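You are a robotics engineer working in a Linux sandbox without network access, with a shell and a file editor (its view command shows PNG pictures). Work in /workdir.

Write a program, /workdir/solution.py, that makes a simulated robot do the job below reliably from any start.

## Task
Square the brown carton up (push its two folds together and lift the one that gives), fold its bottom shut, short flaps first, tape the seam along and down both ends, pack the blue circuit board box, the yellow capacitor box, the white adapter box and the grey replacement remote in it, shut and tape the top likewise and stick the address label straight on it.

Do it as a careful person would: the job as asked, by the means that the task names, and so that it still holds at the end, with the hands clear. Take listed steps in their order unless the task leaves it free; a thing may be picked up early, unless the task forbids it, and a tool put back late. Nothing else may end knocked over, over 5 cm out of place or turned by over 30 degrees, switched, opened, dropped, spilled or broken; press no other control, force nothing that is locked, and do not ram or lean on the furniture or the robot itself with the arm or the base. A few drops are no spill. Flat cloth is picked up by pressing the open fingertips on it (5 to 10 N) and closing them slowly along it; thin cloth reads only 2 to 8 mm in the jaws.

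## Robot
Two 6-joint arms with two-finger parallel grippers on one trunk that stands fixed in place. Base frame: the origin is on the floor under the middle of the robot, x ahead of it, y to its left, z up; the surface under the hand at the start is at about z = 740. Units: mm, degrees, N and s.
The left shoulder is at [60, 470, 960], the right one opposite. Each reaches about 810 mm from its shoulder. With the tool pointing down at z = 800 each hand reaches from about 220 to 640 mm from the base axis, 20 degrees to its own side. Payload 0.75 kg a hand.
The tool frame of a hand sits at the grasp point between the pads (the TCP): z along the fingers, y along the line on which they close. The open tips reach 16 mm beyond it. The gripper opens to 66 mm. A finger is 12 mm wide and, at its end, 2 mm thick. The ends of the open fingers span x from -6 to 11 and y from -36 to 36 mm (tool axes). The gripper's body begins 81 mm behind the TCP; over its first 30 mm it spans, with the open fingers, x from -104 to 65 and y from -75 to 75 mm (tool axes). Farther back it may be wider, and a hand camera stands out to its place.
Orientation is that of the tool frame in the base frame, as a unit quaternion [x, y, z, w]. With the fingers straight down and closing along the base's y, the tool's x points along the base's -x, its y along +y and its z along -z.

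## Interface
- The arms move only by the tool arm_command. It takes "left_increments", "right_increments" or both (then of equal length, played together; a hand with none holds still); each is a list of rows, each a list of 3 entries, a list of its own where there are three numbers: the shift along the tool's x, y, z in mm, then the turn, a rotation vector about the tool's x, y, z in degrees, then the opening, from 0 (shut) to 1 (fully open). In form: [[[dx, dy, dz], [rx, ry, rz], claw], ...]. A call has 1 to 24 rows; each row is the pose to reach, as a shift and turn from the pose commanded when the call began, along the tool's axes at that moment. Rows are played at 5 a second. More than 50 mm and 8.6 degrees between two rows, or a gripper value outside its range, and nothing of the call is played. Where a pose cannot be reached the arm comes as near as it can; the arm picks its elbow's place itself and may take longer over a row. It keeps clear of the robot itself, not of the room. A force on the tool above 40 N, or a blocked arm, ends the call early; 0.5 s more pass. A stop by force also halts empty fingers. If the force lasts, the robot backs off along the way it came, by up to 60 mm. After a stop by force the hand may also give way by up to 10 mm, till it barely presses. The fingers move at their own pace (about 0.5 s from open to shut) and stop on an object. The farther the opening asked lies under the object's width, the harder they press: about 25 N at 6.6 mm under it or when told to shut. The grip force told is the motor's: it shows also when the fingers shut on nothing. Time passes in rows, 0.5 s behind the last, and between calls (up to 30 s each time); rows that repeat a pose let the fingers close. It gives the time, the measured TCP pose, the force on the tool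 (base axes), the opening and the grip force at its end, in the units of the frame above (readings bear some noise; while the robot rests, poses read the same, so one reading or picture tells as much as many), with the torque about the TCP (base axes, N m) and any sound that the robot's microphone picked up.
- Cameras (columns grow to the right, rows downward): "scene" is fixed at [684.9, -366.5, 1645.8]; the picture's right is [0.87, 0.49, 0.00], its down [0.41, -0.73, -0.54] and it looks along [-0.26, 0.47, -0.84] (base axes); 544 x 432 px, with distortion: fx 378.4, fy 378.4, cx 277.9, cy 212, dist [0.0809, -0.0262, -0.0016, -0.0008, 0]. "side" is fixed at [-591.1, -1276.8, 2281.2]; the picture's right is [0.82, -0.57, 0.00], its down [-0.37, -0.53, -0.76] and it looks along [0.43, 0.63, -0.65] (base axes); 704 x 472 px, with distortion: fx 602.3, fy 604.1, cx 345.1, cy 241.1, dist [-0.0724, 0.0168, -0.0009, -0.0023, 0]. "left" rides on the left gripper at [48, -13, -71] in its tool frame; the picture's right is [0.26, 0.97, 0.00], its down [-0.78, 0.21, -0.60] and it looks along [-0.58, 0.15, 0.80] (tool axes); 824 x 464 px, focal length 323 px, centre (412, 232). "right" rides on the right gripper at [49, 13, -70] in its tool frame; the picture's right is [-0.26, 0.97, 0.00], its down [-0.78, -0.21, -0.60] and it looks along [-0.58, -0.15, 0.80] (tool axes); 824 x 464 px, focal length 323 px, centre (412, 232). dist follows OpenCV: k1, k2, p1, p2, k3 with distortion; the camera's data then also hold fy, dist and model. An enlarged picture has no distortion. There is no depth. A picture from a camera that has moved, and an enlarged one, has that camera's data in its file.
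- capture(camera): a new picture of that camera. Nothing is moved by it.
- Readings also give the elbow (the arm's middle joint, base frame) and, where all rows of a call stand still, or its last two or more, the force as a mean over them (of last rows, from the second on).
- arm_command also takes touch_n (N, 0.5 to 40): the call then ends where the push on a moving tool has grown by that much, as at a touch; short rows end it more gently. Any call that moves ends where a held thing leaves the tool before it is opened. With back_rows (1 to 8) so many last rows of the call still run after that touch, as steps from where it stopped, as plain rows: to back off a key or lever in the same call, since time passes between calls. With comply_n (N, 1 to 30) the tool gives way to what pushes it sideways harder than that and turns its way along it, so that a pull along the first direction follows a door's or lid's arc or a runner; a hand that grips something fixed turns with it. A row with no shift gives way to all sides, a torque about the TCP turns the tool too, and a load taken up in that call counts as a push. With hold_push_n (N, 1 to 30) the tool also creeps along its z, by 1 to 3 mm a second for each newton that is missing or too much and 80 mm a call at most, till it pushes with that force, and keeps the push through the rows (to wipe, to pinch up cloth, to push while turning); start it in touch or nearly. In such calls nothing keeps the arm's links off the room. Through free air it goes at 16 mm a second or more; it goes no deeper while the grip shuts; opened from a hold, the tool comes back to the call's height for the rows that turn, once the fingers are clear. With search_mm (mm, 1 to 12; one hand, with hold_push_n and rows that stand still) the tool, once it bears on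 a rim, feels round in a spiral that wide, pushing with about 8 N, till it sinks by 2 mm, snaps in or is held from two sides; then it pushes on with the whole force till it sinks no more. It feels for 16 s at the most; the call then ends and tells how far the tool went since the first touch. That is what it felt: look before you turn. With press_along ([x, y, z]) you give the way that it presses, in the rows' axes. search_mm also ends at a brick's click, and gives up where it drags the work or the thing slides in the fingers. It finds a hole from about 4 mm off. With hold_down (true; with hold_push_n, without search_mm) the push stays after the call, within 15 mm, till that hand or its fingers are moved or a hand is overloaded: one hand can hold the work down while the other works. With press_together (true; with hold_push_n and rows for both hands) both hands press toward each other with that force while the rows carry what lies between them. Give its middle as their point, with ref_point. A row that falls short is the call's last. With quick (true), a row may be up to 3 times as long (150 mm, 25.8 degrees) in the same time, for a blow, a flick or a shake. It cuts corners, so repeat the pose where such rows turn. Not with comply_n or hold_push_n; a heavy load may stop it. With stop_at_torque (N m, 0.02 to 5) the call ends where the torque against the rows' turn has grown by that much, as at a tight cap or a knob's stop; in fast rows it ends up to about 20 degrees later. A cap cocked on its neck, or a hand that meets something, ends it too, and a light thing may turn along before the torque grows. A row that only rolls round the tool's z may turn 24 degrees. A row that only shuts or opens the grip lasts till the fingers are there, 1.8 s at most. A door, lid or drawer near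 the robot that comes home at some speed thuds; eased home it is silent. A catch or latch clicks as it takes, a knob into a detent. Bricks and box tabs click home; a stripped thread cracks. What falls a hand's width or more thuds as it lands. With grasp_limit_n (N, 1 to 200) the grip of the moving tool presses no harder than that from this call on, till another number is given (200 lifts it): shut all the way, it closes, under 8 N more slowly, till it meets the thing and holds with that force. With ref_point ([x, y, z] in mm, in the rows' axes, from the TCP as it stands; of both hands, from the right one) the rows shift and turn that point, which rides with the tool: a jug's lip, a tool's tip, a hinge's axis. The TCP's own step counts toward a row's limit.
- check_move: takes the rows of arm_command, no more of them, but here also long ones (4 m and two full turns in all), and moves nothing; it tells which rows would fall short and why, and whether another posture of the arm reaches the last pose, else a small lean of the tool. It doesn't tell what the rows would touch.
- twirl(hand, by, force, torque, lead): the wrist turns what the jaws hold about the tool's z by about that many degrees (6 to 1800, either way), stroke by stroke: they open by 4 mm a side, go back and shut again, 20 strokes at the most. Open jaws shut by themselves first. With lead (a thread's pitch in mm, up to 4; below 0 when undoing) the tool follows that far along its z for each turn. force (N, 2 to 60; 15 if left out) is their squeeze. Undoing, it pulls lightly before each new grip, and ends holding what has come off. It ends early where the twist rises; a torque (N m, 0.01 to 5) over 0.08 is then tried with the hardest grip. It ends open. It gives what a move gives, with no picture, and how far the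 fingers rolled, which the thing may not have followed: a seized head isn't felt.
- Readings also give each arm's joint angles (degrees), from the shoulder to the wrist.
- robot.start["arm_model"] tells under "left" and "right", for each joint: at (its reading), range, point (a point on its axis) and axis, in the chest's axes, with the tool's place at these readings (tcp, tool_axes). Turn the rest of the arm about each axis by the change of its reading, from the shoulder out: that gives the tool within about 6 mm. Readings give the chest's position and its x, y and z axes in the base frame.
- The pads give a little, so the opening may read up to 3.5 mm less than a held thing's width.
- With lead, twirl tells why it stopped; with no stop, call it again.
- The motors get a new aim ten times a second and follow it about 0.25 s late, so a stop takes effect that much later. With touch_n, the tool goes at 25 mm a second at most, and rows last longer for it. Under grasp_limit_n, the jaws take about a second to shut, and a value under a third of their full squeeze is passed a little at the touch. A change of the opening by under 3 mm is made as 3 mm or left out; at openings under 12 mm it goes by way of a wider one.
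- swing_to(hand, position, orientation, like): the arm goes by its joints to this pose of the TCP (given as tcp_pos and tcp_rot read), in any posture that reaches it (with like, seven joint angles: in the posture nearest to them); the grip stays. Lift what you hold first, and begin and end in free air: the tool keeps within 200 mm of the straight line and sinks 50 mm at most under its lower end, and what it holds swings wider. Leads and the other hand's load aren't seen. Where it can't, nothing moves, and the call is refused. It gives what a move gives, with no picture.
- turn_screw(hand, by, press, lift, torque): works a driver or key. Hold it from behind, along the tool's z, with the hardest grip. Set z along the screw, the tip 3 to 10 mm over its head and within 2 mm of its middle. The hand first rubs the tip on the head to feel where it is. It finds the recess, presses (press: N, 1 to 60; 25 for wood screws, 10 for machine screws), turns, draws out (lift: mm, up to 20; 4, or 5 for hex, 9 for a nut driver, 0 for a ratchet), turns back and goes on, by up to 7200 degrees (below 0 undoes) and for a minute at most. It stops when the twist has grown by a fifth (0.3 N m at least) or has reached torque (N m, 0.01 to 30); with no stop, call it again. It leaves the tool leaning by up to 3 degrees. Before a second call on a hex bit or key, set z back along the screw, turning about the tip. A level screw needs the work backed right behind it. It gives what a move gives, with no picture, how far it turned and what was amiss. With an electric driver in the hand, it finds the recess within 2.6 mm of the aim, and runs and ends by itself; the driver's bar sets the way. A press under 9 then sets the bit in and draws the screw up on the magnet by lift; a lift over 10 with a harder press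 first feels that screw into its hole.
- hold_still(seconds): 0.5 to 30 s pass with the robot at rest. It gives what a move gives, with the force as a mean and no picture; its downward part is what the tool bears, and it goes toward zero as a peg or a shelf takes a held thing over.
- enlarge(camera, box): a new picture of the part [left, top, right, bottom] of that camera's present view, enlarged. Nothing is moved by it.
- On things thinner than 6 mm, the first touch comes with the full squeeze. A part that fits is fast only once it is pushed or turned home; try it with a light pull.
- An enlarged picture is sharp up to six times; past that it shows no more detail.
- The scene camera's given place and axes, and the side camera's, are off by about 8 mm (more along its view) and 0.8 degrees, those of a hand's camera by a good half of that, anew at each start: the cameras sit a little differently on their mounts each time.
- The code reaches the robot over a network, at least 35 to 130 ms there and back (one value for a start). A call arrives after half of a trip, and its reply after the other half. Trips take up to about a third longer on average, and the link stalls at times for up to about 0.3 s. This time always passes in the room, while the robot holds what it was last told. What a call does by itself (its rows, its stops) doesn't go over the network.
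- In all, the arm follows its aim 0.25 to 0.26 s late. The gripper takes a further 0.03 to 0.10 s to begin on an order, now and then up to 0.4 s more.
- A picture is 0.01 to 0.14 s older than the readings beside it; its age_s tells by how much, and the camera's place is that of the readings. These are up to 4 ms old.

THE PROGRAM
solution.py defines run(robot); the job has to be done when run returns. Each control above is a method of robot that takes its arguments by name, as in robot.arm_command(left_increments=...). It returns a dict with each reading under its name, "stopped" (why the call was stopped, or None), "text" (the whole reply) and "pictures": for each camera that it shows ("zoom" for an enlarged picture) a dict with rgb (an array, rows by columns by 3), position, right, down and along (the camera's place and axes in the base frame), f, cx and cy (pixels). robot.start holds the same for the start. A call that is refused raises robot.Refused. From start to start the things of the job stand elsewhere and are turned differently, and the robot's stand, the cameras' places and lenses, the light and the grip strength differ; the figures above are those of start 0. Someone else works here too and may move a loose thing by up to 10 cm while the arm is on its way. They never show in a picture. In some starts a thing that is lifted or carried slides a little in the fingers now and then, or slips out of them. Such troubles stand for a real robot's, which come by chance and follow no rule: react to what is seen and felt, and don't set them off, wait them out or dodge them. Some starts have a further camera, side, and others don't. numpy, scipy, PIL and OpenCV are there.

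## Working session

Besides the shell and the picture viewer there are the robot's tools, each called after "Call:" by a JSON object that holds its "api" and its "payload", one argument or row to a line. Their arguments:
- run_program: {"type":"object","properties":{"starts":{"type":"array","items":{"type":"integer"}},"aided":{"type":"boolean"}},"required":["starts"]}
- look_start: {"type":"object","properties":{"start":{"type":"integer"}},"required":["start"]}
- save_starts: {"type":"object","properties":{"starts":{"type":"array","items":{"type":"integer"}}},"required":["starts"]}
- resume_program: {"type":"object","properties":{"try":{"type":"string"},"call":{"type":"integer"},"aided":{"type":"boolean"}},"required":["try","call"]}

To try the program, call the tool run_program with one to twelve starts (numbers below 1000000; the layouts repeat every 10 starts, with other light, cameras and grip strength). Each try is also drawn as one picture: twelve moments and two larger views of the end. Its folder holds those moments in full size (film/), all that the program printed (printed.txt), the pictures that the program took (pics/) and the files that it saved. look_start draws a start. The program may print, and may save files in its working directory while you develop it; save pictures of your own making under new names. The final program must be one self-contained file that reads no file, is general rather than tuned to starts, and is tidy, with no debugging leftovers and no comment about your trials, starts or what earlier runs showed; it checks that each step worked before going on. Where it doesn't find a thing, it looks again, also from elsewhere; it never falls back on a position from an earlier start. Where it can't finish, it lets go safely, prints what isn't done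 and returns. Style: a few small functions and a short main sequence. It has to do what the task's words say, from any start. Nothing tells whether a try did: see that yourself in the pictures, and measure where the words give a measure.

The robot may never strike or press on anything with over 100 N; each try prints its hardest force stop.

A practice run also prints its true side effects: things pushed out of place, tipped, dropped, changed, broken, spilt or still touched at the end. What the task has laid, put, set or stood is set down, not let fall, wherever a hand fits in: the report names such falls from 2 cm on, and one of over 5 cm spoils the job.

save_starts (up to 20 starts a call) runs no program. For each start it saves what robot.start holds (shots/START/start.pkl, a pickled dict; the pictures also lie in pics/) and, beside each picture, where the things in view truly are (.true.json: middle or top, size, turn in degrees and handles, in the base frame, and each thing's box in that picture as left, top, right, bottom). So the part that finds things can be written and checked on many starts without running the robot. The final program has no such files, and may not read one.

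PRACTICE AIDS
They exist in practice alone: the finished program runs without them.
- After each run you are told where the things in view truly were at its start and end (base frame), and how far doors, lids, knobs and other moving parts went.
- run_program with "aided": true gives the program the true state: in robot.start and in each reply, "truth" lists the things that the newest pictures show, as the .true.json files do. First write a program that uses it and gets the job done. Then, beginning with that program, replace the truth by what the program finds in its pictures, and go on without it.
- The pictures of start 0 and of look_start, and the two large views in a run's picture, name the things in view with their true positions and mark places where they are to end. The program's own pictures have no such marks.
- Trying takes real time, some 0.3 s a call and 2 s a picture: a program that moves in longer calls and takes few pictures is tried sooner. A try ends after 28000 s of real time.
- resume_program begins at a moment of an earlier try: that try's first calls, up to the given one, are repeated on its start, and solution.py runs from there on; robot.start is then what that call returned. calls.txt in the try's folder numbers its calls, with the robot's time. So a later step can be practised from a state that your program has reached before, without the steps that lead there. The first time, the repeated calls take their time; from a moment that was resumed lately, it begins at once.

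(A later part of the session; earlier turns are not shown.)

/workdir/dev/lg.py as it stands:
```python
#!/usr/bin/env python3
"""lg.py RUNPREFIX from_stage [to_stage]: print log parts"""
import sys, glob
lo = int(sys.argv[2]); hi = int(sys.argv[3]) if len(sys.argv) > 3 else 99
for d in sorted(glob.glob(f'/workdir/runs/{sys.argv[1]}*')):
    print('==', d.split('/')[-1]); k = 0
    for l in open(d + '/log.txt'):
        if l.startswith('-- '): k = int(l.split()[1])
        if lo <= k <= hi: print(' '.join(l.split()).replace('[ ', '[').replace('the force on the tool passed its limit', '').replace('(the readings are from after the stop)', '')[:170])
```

Call:
{"api": "run_program", "payload": {
  "starts": [0,1,2,4],
  "aided": true
}}

```text
start 0: the program ran to its end; ended at 704 s after 326 calls; force stops 0; side effects: so carton back bottom is still touched; so carton front bottom is still touched; so gun is still touched; picture: runs/059_start0/film.png
truly, at the start (base frame, mm): brown carton middle [383.0, 173.0, 742.0], turned -71.0 degrees; blue circuit board box middle [421.0, 536.0, 753.0], turned 1.0 degrees; brown carton inside top [341.0, 158.0, 818.0], turned -71.0 degrees; yellow capacitor box middle [404.0, 434.0, 755.0], turned -85.0 degrees; white adapter box middle [517.0, 406.0, 757.0], turned -98.0 degrees; grey replacement remote middle [389.0, -308.0, 749.0], turned -174.0 degrees; address label middle [603.0, 457.0, 815.0], turned -85.0 degrees; brown carton back bottom flap middle [348.0, 2.0, 751.0], turned to 0.0 degrees (shut 90.0, open 0.0); brown carton back wall middle [432.0, 31.0, 751.0], turned to 178.0 degrees (shut 90.0, open 0.0); brown carton front bottom flap middle [299.0, 144.0, 742.0], turned to 0.0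 degrees (shut 90.0, open 0.0); brown carton left bottom flap middle [292.0, 178.0, 748.0], turned to 0.0 degrees (shut 90.0, open 0.0); brown carton left wall middle [372.0, 206.0, 748.0], turned to 2.0 degrees (shut 90.0, open 0.0); red tape gun middle [474.0, -123.0, 769.0], turned -7.0 degrees; brown carton back top flap middle [516.0, 60.0, 751.0], turned to 0.0 degrees (shut 90.0, open 0.0); brown carton left top flap middle [452.0, 233.0, 748.0], turned to 0.0 degrees (shut 90.0, open 0.0); label feeder middle [629.0, 460.0, 777.0], turned -85.0 degrees
truly, at the end (base frame, mm): brown carton middle [404.0, -103.0, 866.0], turned -10.0 degrees; blue circuit board box middle [421.0, 536.0, 753.0], turned 1.0 degrees; brown carton inside top [417.0, -27.0, 911.0], turned -10.0 degrees; yellow capacitor box middle [404.0, 434.0, 755.0], turned -85.0 degrees; white adapter box middle [517.0, 406.0, 757.0], turned -98.0 degrees; grey replacement remote middle [389.0, -308.0, 749.0], turned -174.0 degrees; address label middle [603.0, 457.0, 815.0], turned -85.0 degrees; brown carton left bottom flap middle [346.0, -16.0, 913.0], turned to 90.0 degrees (shut 90.0, open 0.0); brown carton left wall middle [309.0, -8.0, 866.0], turned to 88.6 degrees (shut 90.0, open 0.0); brown carton back bottom flap middle [427.0, 10.0, 917.0], turned to 90.2 degrees (shut 90.0, open 0.0); brown carton front bottom flap middle [411.0, -65.0, 917.0], turned to 90.3 degrees (shut 90.0, open 0.0); red tape gun middle [20.0, -142.0, 862.0], turned 21.0 degrees; brown carton back wall middle [434.0, 48.0, 866.0], turned to 91.3 degrees (shut 90.0, open 0.0); brown carton left top flap middle [309.0, -8.0, 781.0], turned to 0.0 degrees (shut 90.0, open 0.0); brown carton right bottom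 flap middle [492.0, -39.0, 913.0], turned to 90.0 degrees (shut 90.0, open 0.0); brown carton back top flap middle [434.0, 48.0, 778.0], turned to 0.3 degrees (shut 90.0, open 0.0)
truly, parts that move: brown carton back bottom flap turns from 90 (shut) to 0 (open) degrees: 0 at the start, -87.2 to 90.3 on the way, 90.2 at the end; brown carton back wall turns from 90 (shut) to 0 (open) degrees: 178 at the start, 45 to 178 on the way, 91.3 at the end; brown carton front bottom flap turns from 90 (shut) to 0 (open) degrees: 0 at the start, -94.2 to 90.3 on the way, 90.3 at the end; brown carton left bottom flap turns from 90 (shut) to 0 (open) degrees: 0 at the start, 0 to 131.6 on the way, 90 at the end; brown carton left wall turns from 90 (shut) to 0 (open) degrees: 2 at the start, 2 to 135 on the way, 88.6 at the end; brown carton back top flap turns from 90 (shut) to 0 (open) degrees: 0 at the start, -1.3 to 2.7 on the way, 0.3 at the end; brown carton left top flap turns from 90 (shut) to 0 (open) degrees: 0 at the start, 0 to 0.1 on the way, 0 at the end; brown carton front top flap turns from 90 (shut) to 0 (open) degrees: 0 at the start, -0.3 to 2.1 on the way, 1.1 at the end
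TROUBLE at stage 8 703.7 the tape gun cannot be taken ['s_tape', 'tape', 'take_gun']

start 1: the program ran to its end; ended at 680 s after 334 calls; force stops 1, the hardest at 40 N; side effects: so carton left bottom is still touched; so gun is still touched; so carton back is still touched; picture: runs/059_start1/film.png
truly, at the start (base frame, mm): brown carton middle [434.0, 219.0, 742.0], turned -74.0 degrees; blue circuit board box middle [374.0, 432.0, 753.0], turned -88.0 degrees; brown carton inside top [391.0, 206.0, 818.0], turned -74.0 degrees; yellow capacitor box middle [481.0, 403.0, 755.0], turned 22.0 degrees; white adapter box middle [512.0, 499.0, 757.0], turned 14.0 degrees; grey replacement remote middle [482.0, -283.0, 749.0], turned -173.0 degrees; address label middle [688.0, 493.0, 815.0], turned -123.0 degrees; brown carton back bottom flap middle [391.0, 50.0, 751.0], turned to 0.0 degrees (shut 90.0, open 0.0); brown carton right bottom flap middle [405.0, 17.0, 744.0], turned to -0.0 degrees (shut 90.0, open 0.0); brown carton back wall middle [477.0, 75.0, 751.0], turned to 178.0 degrees (shut 90.0, open 0.0); brown carton front bottom flap middle [349.0, 194.0, 742.0], turned to 0.0 degrees (shut 90.0, open 0.0); brown carton right wall middle [487.0, 41.0, 744.0], turned to 2.0 degrees (shut 90.0, open 0.0); brown carton left bottom flap middle [343.0, 228.0, 748.0], turned to 0.0 degrees (shut 90.0, open 0.0); brown carton left wall middle [424.0, 253.0, 748.0], turned to 2.0 degrees (shut 90.0, open 0.0); red tape gun middle [497.0, -148.0, 769.0], turned 11.0 degrees; brown carton back top flap middle [562.0, 100.0, 751.0], turned to 0.0 degrees (shut 90.0, open 0.0)
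truly, at the end (base frame, mm): brown carton middle [250.0, -167.0, 855.0], turned -46.0 degrees; blue circuit board box middle [374.0, 432.0, 753.0], turned -88.0 degrees; brown carton inside top [293.0, -113.0, 911.0], turned -46.0 degrees; yellow capacitor box middle [481.0, 403.0, 755.0], turned 22.0 degrees; white adapter box middle [512.0, 499.0, 757.0], turned 14.0 degrees; grey replacement remote middle [482.0, -283.0, 749.0], turned -173.0 degrees; address label middle [688.0, 493.0, 815.0], turned -123.0 degrees; brown carton back wall middle [361.0, -64.0, 881.0], turned to 92.7 degrees (shut 90.0, open 0.0); brown carton left bottom flap middle [244.0, -60.0, 882.0], turned to 120.6 degrees (shut 90.0, open 0.0); brown carton back bottom flap middle [352.0, -53.0, 967.0], turned to -23.1 degrees (shut 90.0, open 0.0); brown carton left wall middle [229.0, -36.0, 850.0], turned to 87.3 degrees (shut 90.0, open 0.0); red tape gun middle [12.0, -139.0, 862.0], turned 21.0 degrees; brown carton right bottom flap middle [347.0, -174.0, 952.0], turned to 47.6 degrees (shut 90.0, open 0.0); brown carton back top flap middle [380.0, -65.0, 794.0], turned to 1.9 degrees (shut 90.0, open 0.0); brown carton left top flap middle [248.0, -36.0, 767.0], turned to -0.0 degrees (shut 90.0, open 0.0); brown carton right wall middle [382.0, -195.0, 886.0], turned to 87.3 degrees (shut 90.0, open 0.0)
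truly, parts that move: brown carton back bottom flap turns from 90 (shut) to 0 (open) degrees: 0 at the start, -84.6 to 2.4 on the way, -23.1 at the end; brown carton right bottom flap turns from 90 (shut) to 0 (open) degrees: -0 at the start, -0 to 81.9 on the way, 47.6 at the end; brown carton back wall turns from 90 (shut) to 0 (open) degrees: 178 at the start, 45 to 178 on the way, 92.7 at the end; brown carton front bottom flap turns from 90 (shut) to 0 (open) degrees: 0 at the start, -87.6 to 0.6 on the way, -42.2 at the end; brown carton right wall turns from 90 (shut) to 0 (open) degrees: 2 at the start, 2 to 135 on the way, 87.3 at the end; brown carton left bottom flap turns from 90 (shut) to 0 (open) degrees: 0 at the start, -0.8 to 120.6 on the way, 120.6 at the end; brown carton left wall turns from 90 (shut) to 0 (open) degrees: 2 at the start, 2 to 135 on the way, 87.3 at the end; brown carton back top flap turns from 90 (shut) to 0 (open) degrees: 0 at the start, -5.8 to 9.8 on the way, 1.9 at the end
TROUBLE at stage 8 680.0 the tape gun cannot be taken ['s_tape', 'tape', 'take_gun']

start 2: the program ran to its end; ended at 850 s after 306 calls; force stops 5, the hardest at 40 N; side effects: so gun is still touched; picture: runs/059_start2/film.png
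truly, at the start (base frame, mm): blue circuit board box middle [407.0, 483.0, 753.0], turned -96.0 degrees; brown carton inside top [460.0, 241.0, 818.0], turned -111.0 degrees; yellow capacitor box middle [521.0, 541.0, 755.0], turned 51.0 degrees; white adapter box middle [526.0, 425.0, 757.0], turned -94.0 degrees; grey replacement remote middle [469.0, -316.0, 749.0], turned 173.0 degrees; address label middle [679.0, 530.0, 815.0], turned -93.0 degrees; brown carton right bottom flap middle [357.0, 82.0, 744.0], turned to -0.0 degrees (shut 90.0, open 0.0); brown carton back bottom flap middle [366.0, 116.0, 751.0], turned to 0.0 degrees (shut 90.0, open 0.0); brown carton right wall middle [436.0, 52.0, 744.0], turned to 2.0 degrees (shut 90.0, open 0.0); brown carton back wall middle [449.0, 85.0, 751.0], turned to 178.0 degrees (shut 90.0, open 0.0); brown carton back top flap middle [532.0, 53.0, 751.0], turned to 0.0 degrees (shut 90.0, open 0.0); brown carton front bottom flap middle [419.0, 256.0, 742.0], turned to 0.0 degrees (shut 90.0, open 0.0); red tape gun middle [502.0, -151.0, 769.0], turned 0.0 degrees; brown carton left bottom flap middle [435.0, 288.0, 748.0], turned to 0.0 degrees (shut 90.0, open 0.0); brown carton left wall middle [514.0, 258.0, 748.0], turned to 2.0 degrees (shut 90.0, open 0.0); brown carton front top flap middle [585.0, 193.0, 742.0], turned to 0.0 degrees (shut 90.0, open 0.0)
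truly, at the end (base frame, mm): brown carton middle [425.0, -65.0, 742.0], turned -90.0 degrees; blue circuit board box middle [407.0, 483.0, 753.0], turned -96.0 degrees; brown carton inside top [380.0, -65.0, 818.0], turned -90.0 degrees; yellow capacitor box middle [521.0, 541.0, 755.0], turned 51.0 degrees; white adapter box middle [526.0, 425.0, 757.0], turned -94.0 degrees; grey replacement remote middle [469.0, -316.0, 749.0], turned 173.0 degrees; address label middle [679.0, 530.0, 815.0], turned -93.0 degrees; green polish jar middle [372.0, -538.0, 769.0], turned -90.0 degrees; red screen brush middle [368.0, -478.0, 785.0], turned -90.0 degrees; brown carton left bottom flap middle [340.0, 50.0, 819.0], turned to 0.3 degrees (shut 90.0, open 0.0); brown carton left wall middle [425.0, 51.0, 819.0], turned to 92.4 degrees (shut 90.0, open 0.0); brown carton left top flap middle [510.0, 50.0, 819.0], turned to 0.2 degrees (shut 90.0, open 0.0); brown carton back bottom flap middle [336.0, -58.0, 895.0], turned to 0.4 degrees (shut 90.0, open 0.0); brown carton back wall middle [425.0, -58.0, 895.0], turned to 87.6 degrees (shut 90.0, open 0.0); screen care caddy middle [552.0, -465.0, 755.0], turned -90.0 degrees
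truly, parts that move: brown carton right bottom flap turns from 90 (shut) to 0 (open) degrees: -0 at the start, -0.1 to -0 on the way, -0 at the end; brown carton back bottom flap turns from 90 (shut) to 0 (open) degrees: 0 at the start, 0 to 0.5 on the way, 0.4 at the end; brown carton right wall turns from 90 (shut) to 0 (open) degrees: 2 at the start, 2 to 135.1 on the way, 92.4 at the end; brown carton back wall turns from 90 (shut) to 0 (open) degrees: 178 at the start, 45 to 178 on the way, 87.6 at the end; brown carton back top flap turns from 90 (shut) to 0 (open) degrees: 0 at the start, 0 to 0.5 on the way, 0.3 at the end; brown carton front bottom flap turns from 90 (shut) to 0 (open) degrees: 0 at the start, 0 to 0.4 on the way, 0.4 at the end; brown carton left bottom flap turns from 90 (shut) to 0 (open) degrees: 0 at the start, 0 to 0.3 on the way, 0.3 at the end; brown carton left wall turns from 90 (shut) to 0 (open) degrees: 2 at the start, 2 to 135.1 on the way, 92.4 at the end
TROUBLE at stage 3 850.2 the carton does not stay square ['square_carton']

start 4: the program ran to its end; ended at 682 s after 332 calls; force stops 0; side effects: so gun is still touched; so carton left bottom is still touched; so carton back bottom is still touched; picture: runs/059_start4/film.png
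truly, at the start (base frame, mm): brown carton middle [346.0, 217.0, 742.0], turned -85.0 degrees; blue circuit board box middle [347.0, 505.0, 753.0], turned 112.0 degrees; brown carton inside top [301.0, 213.0, 818.0], turned -85.0 degrees; yellow capacitor box middle [499.0, 377.0, 755.0], turned 68.0 degrees; white adapter box middle [491.0, 510.0, 757.0], turned -87.0 degrees; grey replacement remote middle [446.0, -279.0, 749.0], turned -151.0 degrees; address label middle [638.0, 473.0, 815.0], turned -58.0 degrees; brown carton back bottom flap middle [270.0, 60.0, 751.0], turned to 0.0 degrees (shut 90.0, open 0.0); brown carton right bottom flap middle [277.0, 25.0, 744.0], turned to -0.0 degrees (shut 90.0, open 0.0); brown carton back wall middle [359.0, 68.0, 751.0], turned to 178.0 degrees (shut 90.0, open 0.0); brown carton back top flap middle [447.0, 75.0, 751.0], turned to 0.0 degrees (shut 90.0, open 0.0); red tape gun middle [414.0, -108.0, 769.0], turned -6.0 degrees; brown carton front bottom flap middle [257.0, 209.0, 742.0], turned to 0.0 degrees (shut 90.0, open 0.0); brown carton left bottom flap middle [258.0, 245.0, 748.0], turned to 0.0 degrees (shut 90.0, open 0.0); brown carton left wall middle [343.0, 252.0, 748.0], turned to 2.0 degrees (shut 90.0, open 0.0); brown carton front top flap middle [434.0, 225.0, 742.0], turned to 0.0 degrees (shut 90.0, open 0.0)
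truly, at the end (base frame, mm): brown carton middle [401.0, 54.0, 889.0], turned 19.0 degrees; blue circuit board box middle [347.0, 505.0, 753.0], turned 112.0 degrees; yellow capacitor box middle [499.0, 377.0, 755.0], turned 68.0 degrees; white adapter box middle [491.0, 510.0, 757.0], turned -87.0 degrees; grey replacement remote middle [446.0, -279.0, 749.0], turned -151.0 degrees; address label middle [638.0, 473.0, 815.0], turned -58.0 degrees; brown carton left bottom flap middle [238.0, 90.0, 949.0], turned to -44.5 degrees (shut 90.0, open 0.0); brown carton left wall middle [267.0, 88.0, 876.0], turned to 93.8 degrees (shut 90.0, open 0.0); brown carton back bottom flap middle [331.0, 232.0, 934.0], turned to -46.3 degrees (shut 90.0, open 0.0); brown carton back wall middle [344.0, 194.0, 863.0], turned to 86.2 degrees (shut 90.0, open 0.0); red tape gun middle [16.0, -138.0, 862.0], turned 21.0 degrees; brown carton front bottom flap middle [388.0, 92.0, 960.0], turned to 47.6 degrees (shut 90.0, open 0.0); brown carton left top flap middle [270.0, 74.0, 792.0], turned to -1.3 degrees (shut 90.0, open 0.0); brown carton back top flap middle [350.0, 175.0, 777.0], turned to 6.4 degrees (shut 90.0, open 0.0); brown carton right bottom flap middle [474.0, 173.0, 960.0], turned to -0.6 degrees (shut 90.0, open 0.0); brown carton right wall middle [479.0, 159.0, 876.0], turned to 93.8 degrees (shut 90.0, open 0.0)
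truly, parts that move: brown carton back bottom flap turns from 90 (shut) to 0 (open) degrees: 0 at the start, -90.2 to 2.9 on the way, -46.3 at the end; brown carton right bottom flap turns from 90 (shut) to 0 (open) degrees: -0 at the start, -0.6 to 0.3 on the way, -0.6 at the end; brown carton back wall turns from 90 (shut) to 0 (open) degrees: 178 at the start, 45 to 178 on the way, 86.2 at the end; brown carton back top flap turns from 90 (shut) to 0 (open) degrees: 0 at the start, -1.2 to 6.4 on the way, 6.4 at the end; brown carton front bottom flap turns from 90 (shut) to 0 (open) degrees: 0 at the start, -74.9 to 81.9 on the way, 47.6 at the end; brown carton left bottom flap turns from 90 (shut) to 0 (open) degrees: 0 at the start, -53.5 to 1.2 on the way, -44.5 at the end; brown carton left wall turns from 90 (shut) to 0 (open) degrees: 2 at the start, 2 to 135 on the way, 93.8 at the end; brown carton front top flap turns from 90 (shut) to 0 (open) degrees: 0 at the start, -4.5 to 17.9 on the way, 7.2 at the end
TROUBLE at stage 8 682.1 the tape gun cannot be taken ['s_tape', 'tape', 'take_gun']
```

```bash
cd /workdir/dev && ./lg.py 059 2
```

```text
== 059_start0
-- 2 s_open
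5 218s lying [378.6 175.9 740.5 109. 2.3] q0.98 3 |
6 235s lying [442.3 118.1 741.1 107.2 2.4] q0.95 3 | c[444 121 742]y-73t0 w2
7 254s push l:e[-1 0 1]F[-8 13 15]w52 r:e[-3 6 1]F[-6 -11 8]w53 w2
8 259s lift l:e[0 -1 1]F[-7 12 14]w52 r:e[-1 4 6]F[0 -8 0]w53 w42
9 264s up l:e[4 -2 2]F[-2 6 12]w53 r:e[-5 10 14]F[-9 -9 6]w53 w90
-- 3 square_carton
10 280s lying [442.4 123.3 740. 107.3 33. ] q0.96 3 | c[444 126 742]y-73t0 w31
11 307s 90 l:e[3 -2 3]F[2 8 7]w53 r:e[-5 3 3]F[-2 -8 20]w66 w96
12 313s 135 l:e[2 -1 2]F[1 -1 -4]w53 r:e[3 -5 4]F[-10 -14 20]w65 c[454 30 742]y-88t0 w135
13 392s lying [450.5 35.1 740.9 90.3 89.3] q0.96 3 | c[453 33 742]y-89t0 w91
-- 4 stand_up
14 392s lying [450.5 35.1 741.1 90.3 89.3] q0.96 3 | c[453 33 742]y-89t0 w91
15 411s pinch l:e[0 -3 1]F[-1 2 7]w3 c[453 33 742]y-89t0 w90
16 418s hang l:e[8 3 34]F[8 -1 21]w5 c[384 -77 847]y-34t63 bb-17 w89
-- 5 s_splay
17 429s box [404.7 -23.2 -11.7 85. 1.7 1.5 0.7 -0.4] q0.97 3 | c[386 -97 866]y-12t90 w83
18 459s splay l:e[1 0 6]F[1 0 8]w0 r:e[-2 0 -1]F[0 1 8]w0 c[386 -98 866]y-14t90 fb-94 bb-87 w87
-- 6 s_ends
19 484s box [404.7 -24.5 -14.7 89.3 0.7 0.8 -40.2 -46.4] q0.96 3 | c[387 -98 866]y-14t90 fb-47 bb-43 w88
20 505s ends l:e[11 2 33]F[1 6 33]w0 r:e[1 0 32]F[1 -2 36]w0 c[396 -98 866]y-7t90 lb80 rb80 w83 bb-43 fb-47
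-- 7 s_sides
21 552s box [413.6 -24.1 -6.6 89.2 70.3 74.9 -39.6 -44.2] q0.97 3 | c[406 -101 866]y-7t90 lb79 rb78 w88 bb-43 fb-46
22 574s wedge l:e[0 1 -1]F[-2 1 1]w0 r:e[1 -2 3]F[2 0 4]w63 c[409 -93 866]y-7t90 bb-43 lb99 rb98 w88 fb-46
23 579s l50 l:e[4 1 5]F[-6 8 2]w0 r:e[3 -5 0]F[0 -4 3]w65 c[407 -103 866]y-10t90 bb37 lb102 rb101 w88 fb-46
24 593s both l:e[3 2 -2]F[1 2 11]w0 r:e[1 -5 -3]F[2 0 12]w0 c[407 -104 866]y-10t90 fb90 bb90 w89 rb90 lb90
-- 8 s_tape
25 636s box [415.1 -28.4 -10.7 90.5 84.4 80.9 55.1 53.9] q0.97 3 | c[404 -103 866]y-10t90 fb52 bb53 w89 rb88 lb88
26 652s straddle l:e[0 4 -7]F[1 -7 23]w46 c[404 -104 866]y-10t90 lb90 w89 bb90 fb90 rb90
27 662s gun [15.5 -142. 890.2 21.4] q0.96 2 | red ta[20 -141 862]y21.0t0
TXT 665.5 right hand out of reach, approached as far as the arm can: row 4 (row 4: the arm would meet the robot's body; short by 11.0 mm and
28 671s gun [15.9 -141.8 890.1 21.3] q0.97 2 | red ta[20 -141 862]y21.0t0
TXT 675.4 right hand out of reach, approached as far as the arm can: row 4 (row 4: the arm would meet the robot's body; short by 13.0 mm and
29 680s gun [16.1 -141.9 890.3 21.4] q0.97 2 | red ta[20 -141 862]y21.0t0
TXT 684.3 right hand out of reach, approached as far as the arm can: row 4 (row 4: the arm would meet the robot's body; short by 11.0 mm and
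30 690s gun [16.1 -141.8 890.1 21.4] q0.95 2 | red ta[20 -142 862]y21.0t0
TXT 693.2 right hand out of reach, approached as far as the arm can: row 4 (row 4: the arm would meet the robot's body; short by 11.0 mm and
31 698s gun [15.9 -141.7 890.2 21.4] q0.96 2 | red ta[20 -142 862]y21.0t0
TXT 702.1 right hand out of reach, approached as far as the arm can: row 4 (row 4: the arm would meet the robot's body; short by 11.0 mm and
TROUBLE at stage 8 703.7 the tape gun cannot be taken
== 059_start1
-- 2 s_open
5 209s lying [438.4 219. 738.5 106.6 2.4] q0.99 3 | w2
6 225s lying [447.1 129.3 740.5 108. 2.4] q0.96 3 | c[442 132 742]y-72t0 w2
7 244s push l:e[1 1 3]F[-16 18 24]w54 r:e[-3 6 4]F[-9 -11 8]w53 w2
8 249s lift l:e[1 1 3]F[-9 16 24]w54 r:e[-2 2 6]F[-1 -9 0]w53 w40
9 254s up l:e[5 2 5]F[-9 16 24]w54 r:e[-8 10 16]F[3 -2 6]w53 w89
-- 3 square_carton
10 268s lying [445.3 135.5 740.3 108.8 31.6] q0.97 3 | c[440 139 742]y-72t0 w31
STOP 288.8 stopped in row 2 (left hand):  at 40 N ; the commanded
11 295s 90 l:e[0 -8 10]F[2 2 2]w53 r:e[-6 7 3]F[-5 -6 15]w66 c[436 26 742]y-90t0 w100
12 301s 135 l:e[0 2 7]F[1 -1 -4]w53 r:e[3 -3 7]F[-10 -14 19]w65 c[446 32 742]y-90t0 w135
13 379s lying [451.1 42.6 741.5 87.9 90.2] q0.96 3 | c[446 42 742]y-91t0 w92
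-- 4 stand_up
14 379s lying [450.9 42.8 741.4 88.1 90.2] q0.96 3 | c[446 42 742]y-91t0 w92
15 396s pinch l:e[0 -1 3]F[-4 3 8]w3 c[446 42 742]y-91t0 w91
16 403s hang l:e[0 1 -4]F[6 -10 0]w2 c[360 -116 868]y-23t90 w85
-- 5 s_splay
17 414s box [400. -48.7 -24.2 86.3 3.9 -1.4 -1.1 -3.7] q0.95 3 | c[359 -114 866]y-23t90 w84
18 442s splay l:e[-1 1 10]F[2 -1 8]w0 r:e[1 3 7]F[0 2 8]w0 c[361 -116 866]y-28t90 fb-88 bb-85 w92
-- 6 s_ends
19 467s box [397.7 -47.8 -28.7 93.2 1.3 -1.2 -38. -40.3] q0.95 3 | c[359 -115 866]y-28t90 fb-43 bb-41 w92
20 486s ends l:e[12 4 37]F[6 3 26]w0 r:e[1 7 37]F[-2 -1 34]w0 c[367 -109 866]y-17t90 lb78 rb78 w82 bb-42 fb-44
-- 7 s_sides
21 531s box [402.6 -43.9 -16.1 85.3 66.7 76.8 -37.4 -38.6] q0.96 3 | c[370 -114 866]y-15t90 lb48 rb48 w83 bb-41 fb-43
22 550s wedge l:e[1 0 1]F[-6 5 3]w0 r:e[1 3 32]F[-9 -10 23]w62 c[375 -104 866]y-15t90 bb-40 lb49 rb49 fb-43 w83 bt10 ft-8
23 555s l50 l:e[35 30 3]F[-3 28 3]w0 r:e[5 -1 31]F[-6 -14 27]w61 c[376 -115 866]y-20t90 lb51 rb49 w88 fb-43 bt-3 ft4
24 568s both l:e[-1 4 -20]F[-1 5 2]w0 r:e[-3 -5 -10]F[-10 -8 12]w0 c[364 -166 866]y-11t90 bb-26 w80 rb71 lb48 fb-43
-- 8 s_tape
25 611s box [397.4 -93.2 -11.4 83.8 95.8 81.4 -15.4 17.3] q0.93 3 | c[370 -165 866]y-11t90 bb-20 w82 rb48 lb48 fb-42
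26 626s straddle l:e[-3 7 -32]F[0 -5 6]w46 c[292 -177 869]y-30t83 lb116 w87 bb-22 rb48 fb-42
27 636s gun [16.5 -139.3 890.8 21.1] q0.81 2 |
TXT 641.4 right hand out of reach, approached as far as the arm can: row 4 (row 4: the arm would meet the robot's body; short by 10.0 mm and
28 646s gun [15.9 -139.5 891.5 21.1] q0.87 2 | red ta[12 -139 862]y21.0t0
TXT 651.2 right hand out of reach, approached as far as the arm can: row 4 (row 4: the arm would meet the robot's body; short by 10.0 mm and
29 656s gun [15.6 -139.2 891.3 21.2] q0.82 2 | red ta[12 -139 862]y21.0t0
TXT 659.5 right hand out of reach, approached as far as the arm can: row 4 (row 4: the arm would meet the robot's body; short by 11.0 mm and
30 664s gun [16.1 -139.4 891. 21.1] q0.83 2 | red ta[12 -139 862]y21.0t0
TXT 669.3 right hand out of reach, approached as far as the arm can: row 4 (row 4: the arm would meet the robot's body; short by 11.0 mm and
31 674s gun [16.3 -138.9 890.5 21.1] q0.81 2 | red ta[12 -139 862]y21.0t0
TXT 678.5 right hand out of reach, approached as far as the arm can: row 4 (row 4: the arm would meet the robot's body; short by 11.0 mm and
TROUBLE at stage 8 680.0 the tape gun cannot be taken
== 059_start2
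-- 2 s_open
5 216s lying [512.2 225.8 741.3 68.6 2.2] q0.98 3 | w2
6 234s lying [446.1 127.2 740.8 73. 2.5] q0.97 3 | c[438 131 742]y-106t0 w2
7 252s push l:e[-1 0 2]F[-4 12 12]w52 r:e[1 7 5]F[-7 -9 6]w53 w2
8 257s lift l:e[-8 -20 1]F[-1 -3 9]w53 r:e[-2 7 3]F[-1 0 -4]w53 w2
9 262s up l:e[-4 -14 2]F[-9 1 8]w53 r:e[-4 5 5]F[-6 -6 0]w53 w2
-- 3 square_carton
10 277s lying [441.1 115.6 740.4 72.9 3.5] q0.97 3 | c[434 120 742]y-107t0 w2
STOP 297.4 stopped in row 11 (right hand):  at 40 N ; the command
11 305s 90 l:e[7 2 15]F[-2 17 13]w53 r:e[10 -25 -6]F[-6 -35 16]w66 w2
12 311s 135 l:e[2 2 10]F[5 0 -4]w53 r:e[-3 -11 -15]F[-7 -7 2]w66 w2
13 390s lying [455.2 218.4 740. 89.7 2.6] q0.99 3 | w2
STOP 418.5 stopped in row 18 (right hand):  at 40 N ; the command
14 420s 90 l:e[10 7 9]F[-1 18 10]w54 r:e[23 -23 6]F[-2 -28 12]w66 w2
15 426s 135 l:e[1 -2 9]F[0 0 -4]w53 r:e[-2 -5 -7]F[-8 -7 2]w66 w2
16 504s lying [428.1 210.6 740. 90.9 2.8] q0.99 3 | w2
STOP 533.9 stopped in row 18 (right hand):  at 40 N ; the command
17 536s 90 l:e[11 2 14]F[0 13 9]w53 r:e[18 -20 10]F[-4 -26 12]w66 w2
18 541s 135 l:e[3 -4 10]F[3 -1 -4]w53 r:e[-3 -6 -9]F[-7 -7 1]w66 w2
19 620s lying [431.5 204.3 739.8 90.8 2.8] q0.99 3 | w2
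STOP 649.1 stopped in row 18 (right hand):  at 40 N ; the command
20 651s 90 l:e[12 1 15]F[0 12 11]w53 r:e[19 -19 12]F[-3 -27 12]w66 w2
21 656s 135 l:e[2 -3 9]F[2 -2 -5]w53 r:e[-2 -6 -6]F[-7 -8 2]w66 w2
22 735s lying [434.3 199.7 739.5 90.5 2.9] q0.99 3 | w2
STOP 757.9 stopped in row 4 (left hand):  at 40 N ; the commanded
23 766s 90 l:e[6 -1 9]F[3 7 1]w53 r:e[4 9 37]F[0 -8 30]w63 c[433 38 748]y-91t3 w97
24 771s 135 l:e[1 2 7]F[2 0 -4]w53 r:e[7 3 38]F[-10 -16 32]w64 c[432 3 742]y-90t0 w135
TROUBLE at stage 3 850.2 the carton does not stay square
== 059_start4
-- 2 s_open
5 210s lying [349.9 217. 737.1 94.6 2.2] q0.98 3 | w2
6 227s lying [438.7 120.5 740.2 92.8 2.1] q0.96 3 | c[435 127 742]y-87t0 w2
7 245s push l:e[-2 1 1]F[-6 15 13]w54 r:e[-2 6 0]F[-7 -10 5]w53 w2
8 250s lift l:e[-2 -1 1]F[-5 11 14]w53 r:e[2 1 2]F[-1 -8 -1]w53 c[432 135 742]y-87t0 w40
9 255s up l:e[1 -1 4]F[-1 9 10]w53 r:e[2 5 13]F[-8 -9 5]w52 c[434 133 745]y-88t2 w87
-- 3 square_carton
10 269s lying [441.2 128. 739.8 91.9 30.5] q0.96 3 | c[435 133 742]y-87t0 w30
11 295s 90 l:e[1 -1 3]F[-1 10 10]w53 r:e[-3 6 3]F[-4 -8 19]w66 c[426 39 745]y-90t2 w96
12 301s 135 l:e[-1 -1 2]F[0 0 -4]w53 r:e[1 -3 3]F[-10 -14 20]w65 c[433 36 742]y-89t0 w135
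13 380s lying [440.2 37.6 740.1 89.5 89.9] q0.96 3 | c[434 40 742]y-89t0 w91
-- 4 stand_up
14 380s lying [440.1 37.1 740.2 89.5 90.1] q0.96 3 | c[434 40 742]y-89t0 w91
15 398s pinch l:e[-1 -2 0]F[-3 3 7]w3 c[434 40 742]y-90t0 w90
16 404s hang l:e[5 -1 40]F[7 -6 26]w6 c[375 -62 837]y-39t55 bb-24 w89
-- 5 s_splay
17 415s box [450.2 80.9 -28.3 90.2 8. 7.1 -7.3 0.5] q0.97 3 | c[409 17 866]y-27t90 bb-7 w89
18 443s splay l:e[1 1 3]F[2 0 8]w0 r:e[0 3 15]F[-1 1 9]w0 c[409 16 866]y-26t90 bb-90 fb-75 w89
-- 6 s_ends
19 467s box [449.4 80.2 -27.2 90.9 6.5 -0.5 -43.3 -33.2] q0.96 3 | c[409 16 866]y-26t90 bb-45 fb-36 w89
20 487s ends l:e[0 3 -3]F[2 -2 5]w0 r:e[-42 -45 7]F[-3 -3 12]w0 c[329 17 868]y2t90 w69 bb-44 fb-36
-- 7 s_sides
21 532s box [358.4 89.8 -6.4 78. 75.8 58.8 -2.4 -35.9] q0.88 3 | c[326 21 866]y0t90 w71 bb-44 fb-36
22 554s wedge l:e[0 0 -1]F[-2 0 1]w0 r:e[0 2 1]F[2 1 3]w66 c[326 21 866]y0t90 bb-44 w71 fb-36
23 558s l50 l:e[0 0 -1]F[-5 6 -1]w0 r:e[0 2 1]F[0 0 2]w66 c[326 21 866]y0t90 bb-44 w71 fb-36
24 571s both l:e[-1 0 -12]F[-2 1 4]w0 r:e[-6 4 11]F[-10 -9 17]w0 c[375 8 863]y18t89 fb76 bb-60 w74 lb-40 ft18
-- 8 s_tape
25 615s box [371.1 107. -27.6 90.7 82.8 83.7 25.5 44.3] q0.85 3 | c[374 14 866]y18t90 fb48 bb-45 w80 lb-30 ft8
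26 631s straddle l:e[-6 4 -13]F[-2 -2 16]w46 c[398 49 889]y18t99 lb-42 bb-47 w92 fb48 bt5 ft7
27 641s gun [17.4 -139.7 895.4 21. ] q0.97 2 | red ta[16 -138 862]y21.0t0
TXT 645.2 right hand out of reach, approached as far as the arm can: row 4 (row 4: the arm would meet the robot's body; short by 4.0 mm and
28 650s gun [18.1 -139. 894. 21.2] q0.97 2 | red ta[16 -138 862]y21.0t0
TXT 653.4 right hand out of reach, approached as far as the arm can: row 4 (row 4: the arm would meet the robot's body; short by 4.0 mm and
29 658s gun [18.3 -138.9 894.1 21.2] q0.97 2 | red ta[16 -138 862]y21.0t0
TXT 661.7 right hand out of reach, approached as far as the arm can: row 4 (row 4: the arm would meet the robot's body; short by 4.0 mm and
30 666s gun [18.3 -139.1 894. 21.2] q0.97 2 | red ta[16 -138 862]y21.0t0
TXT 671.4 right hand out of reach, approached as far as the arm can: row 4 (row 4: the arm would meet the robot's body; short by 7.0 mm and
31 676s gun [18.3 -139. 894.3 21.2] q0.97 2 | red ta[16 -138 862]y21.0t0
TXT 680.5 right hand out of reach, approached as far as the arm can: row 4 (row 4: the arm would meet the robot's body; short by 5.0 mm and
TROUBLE at stage 8 682.1 the tape gun cannot be taken
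```

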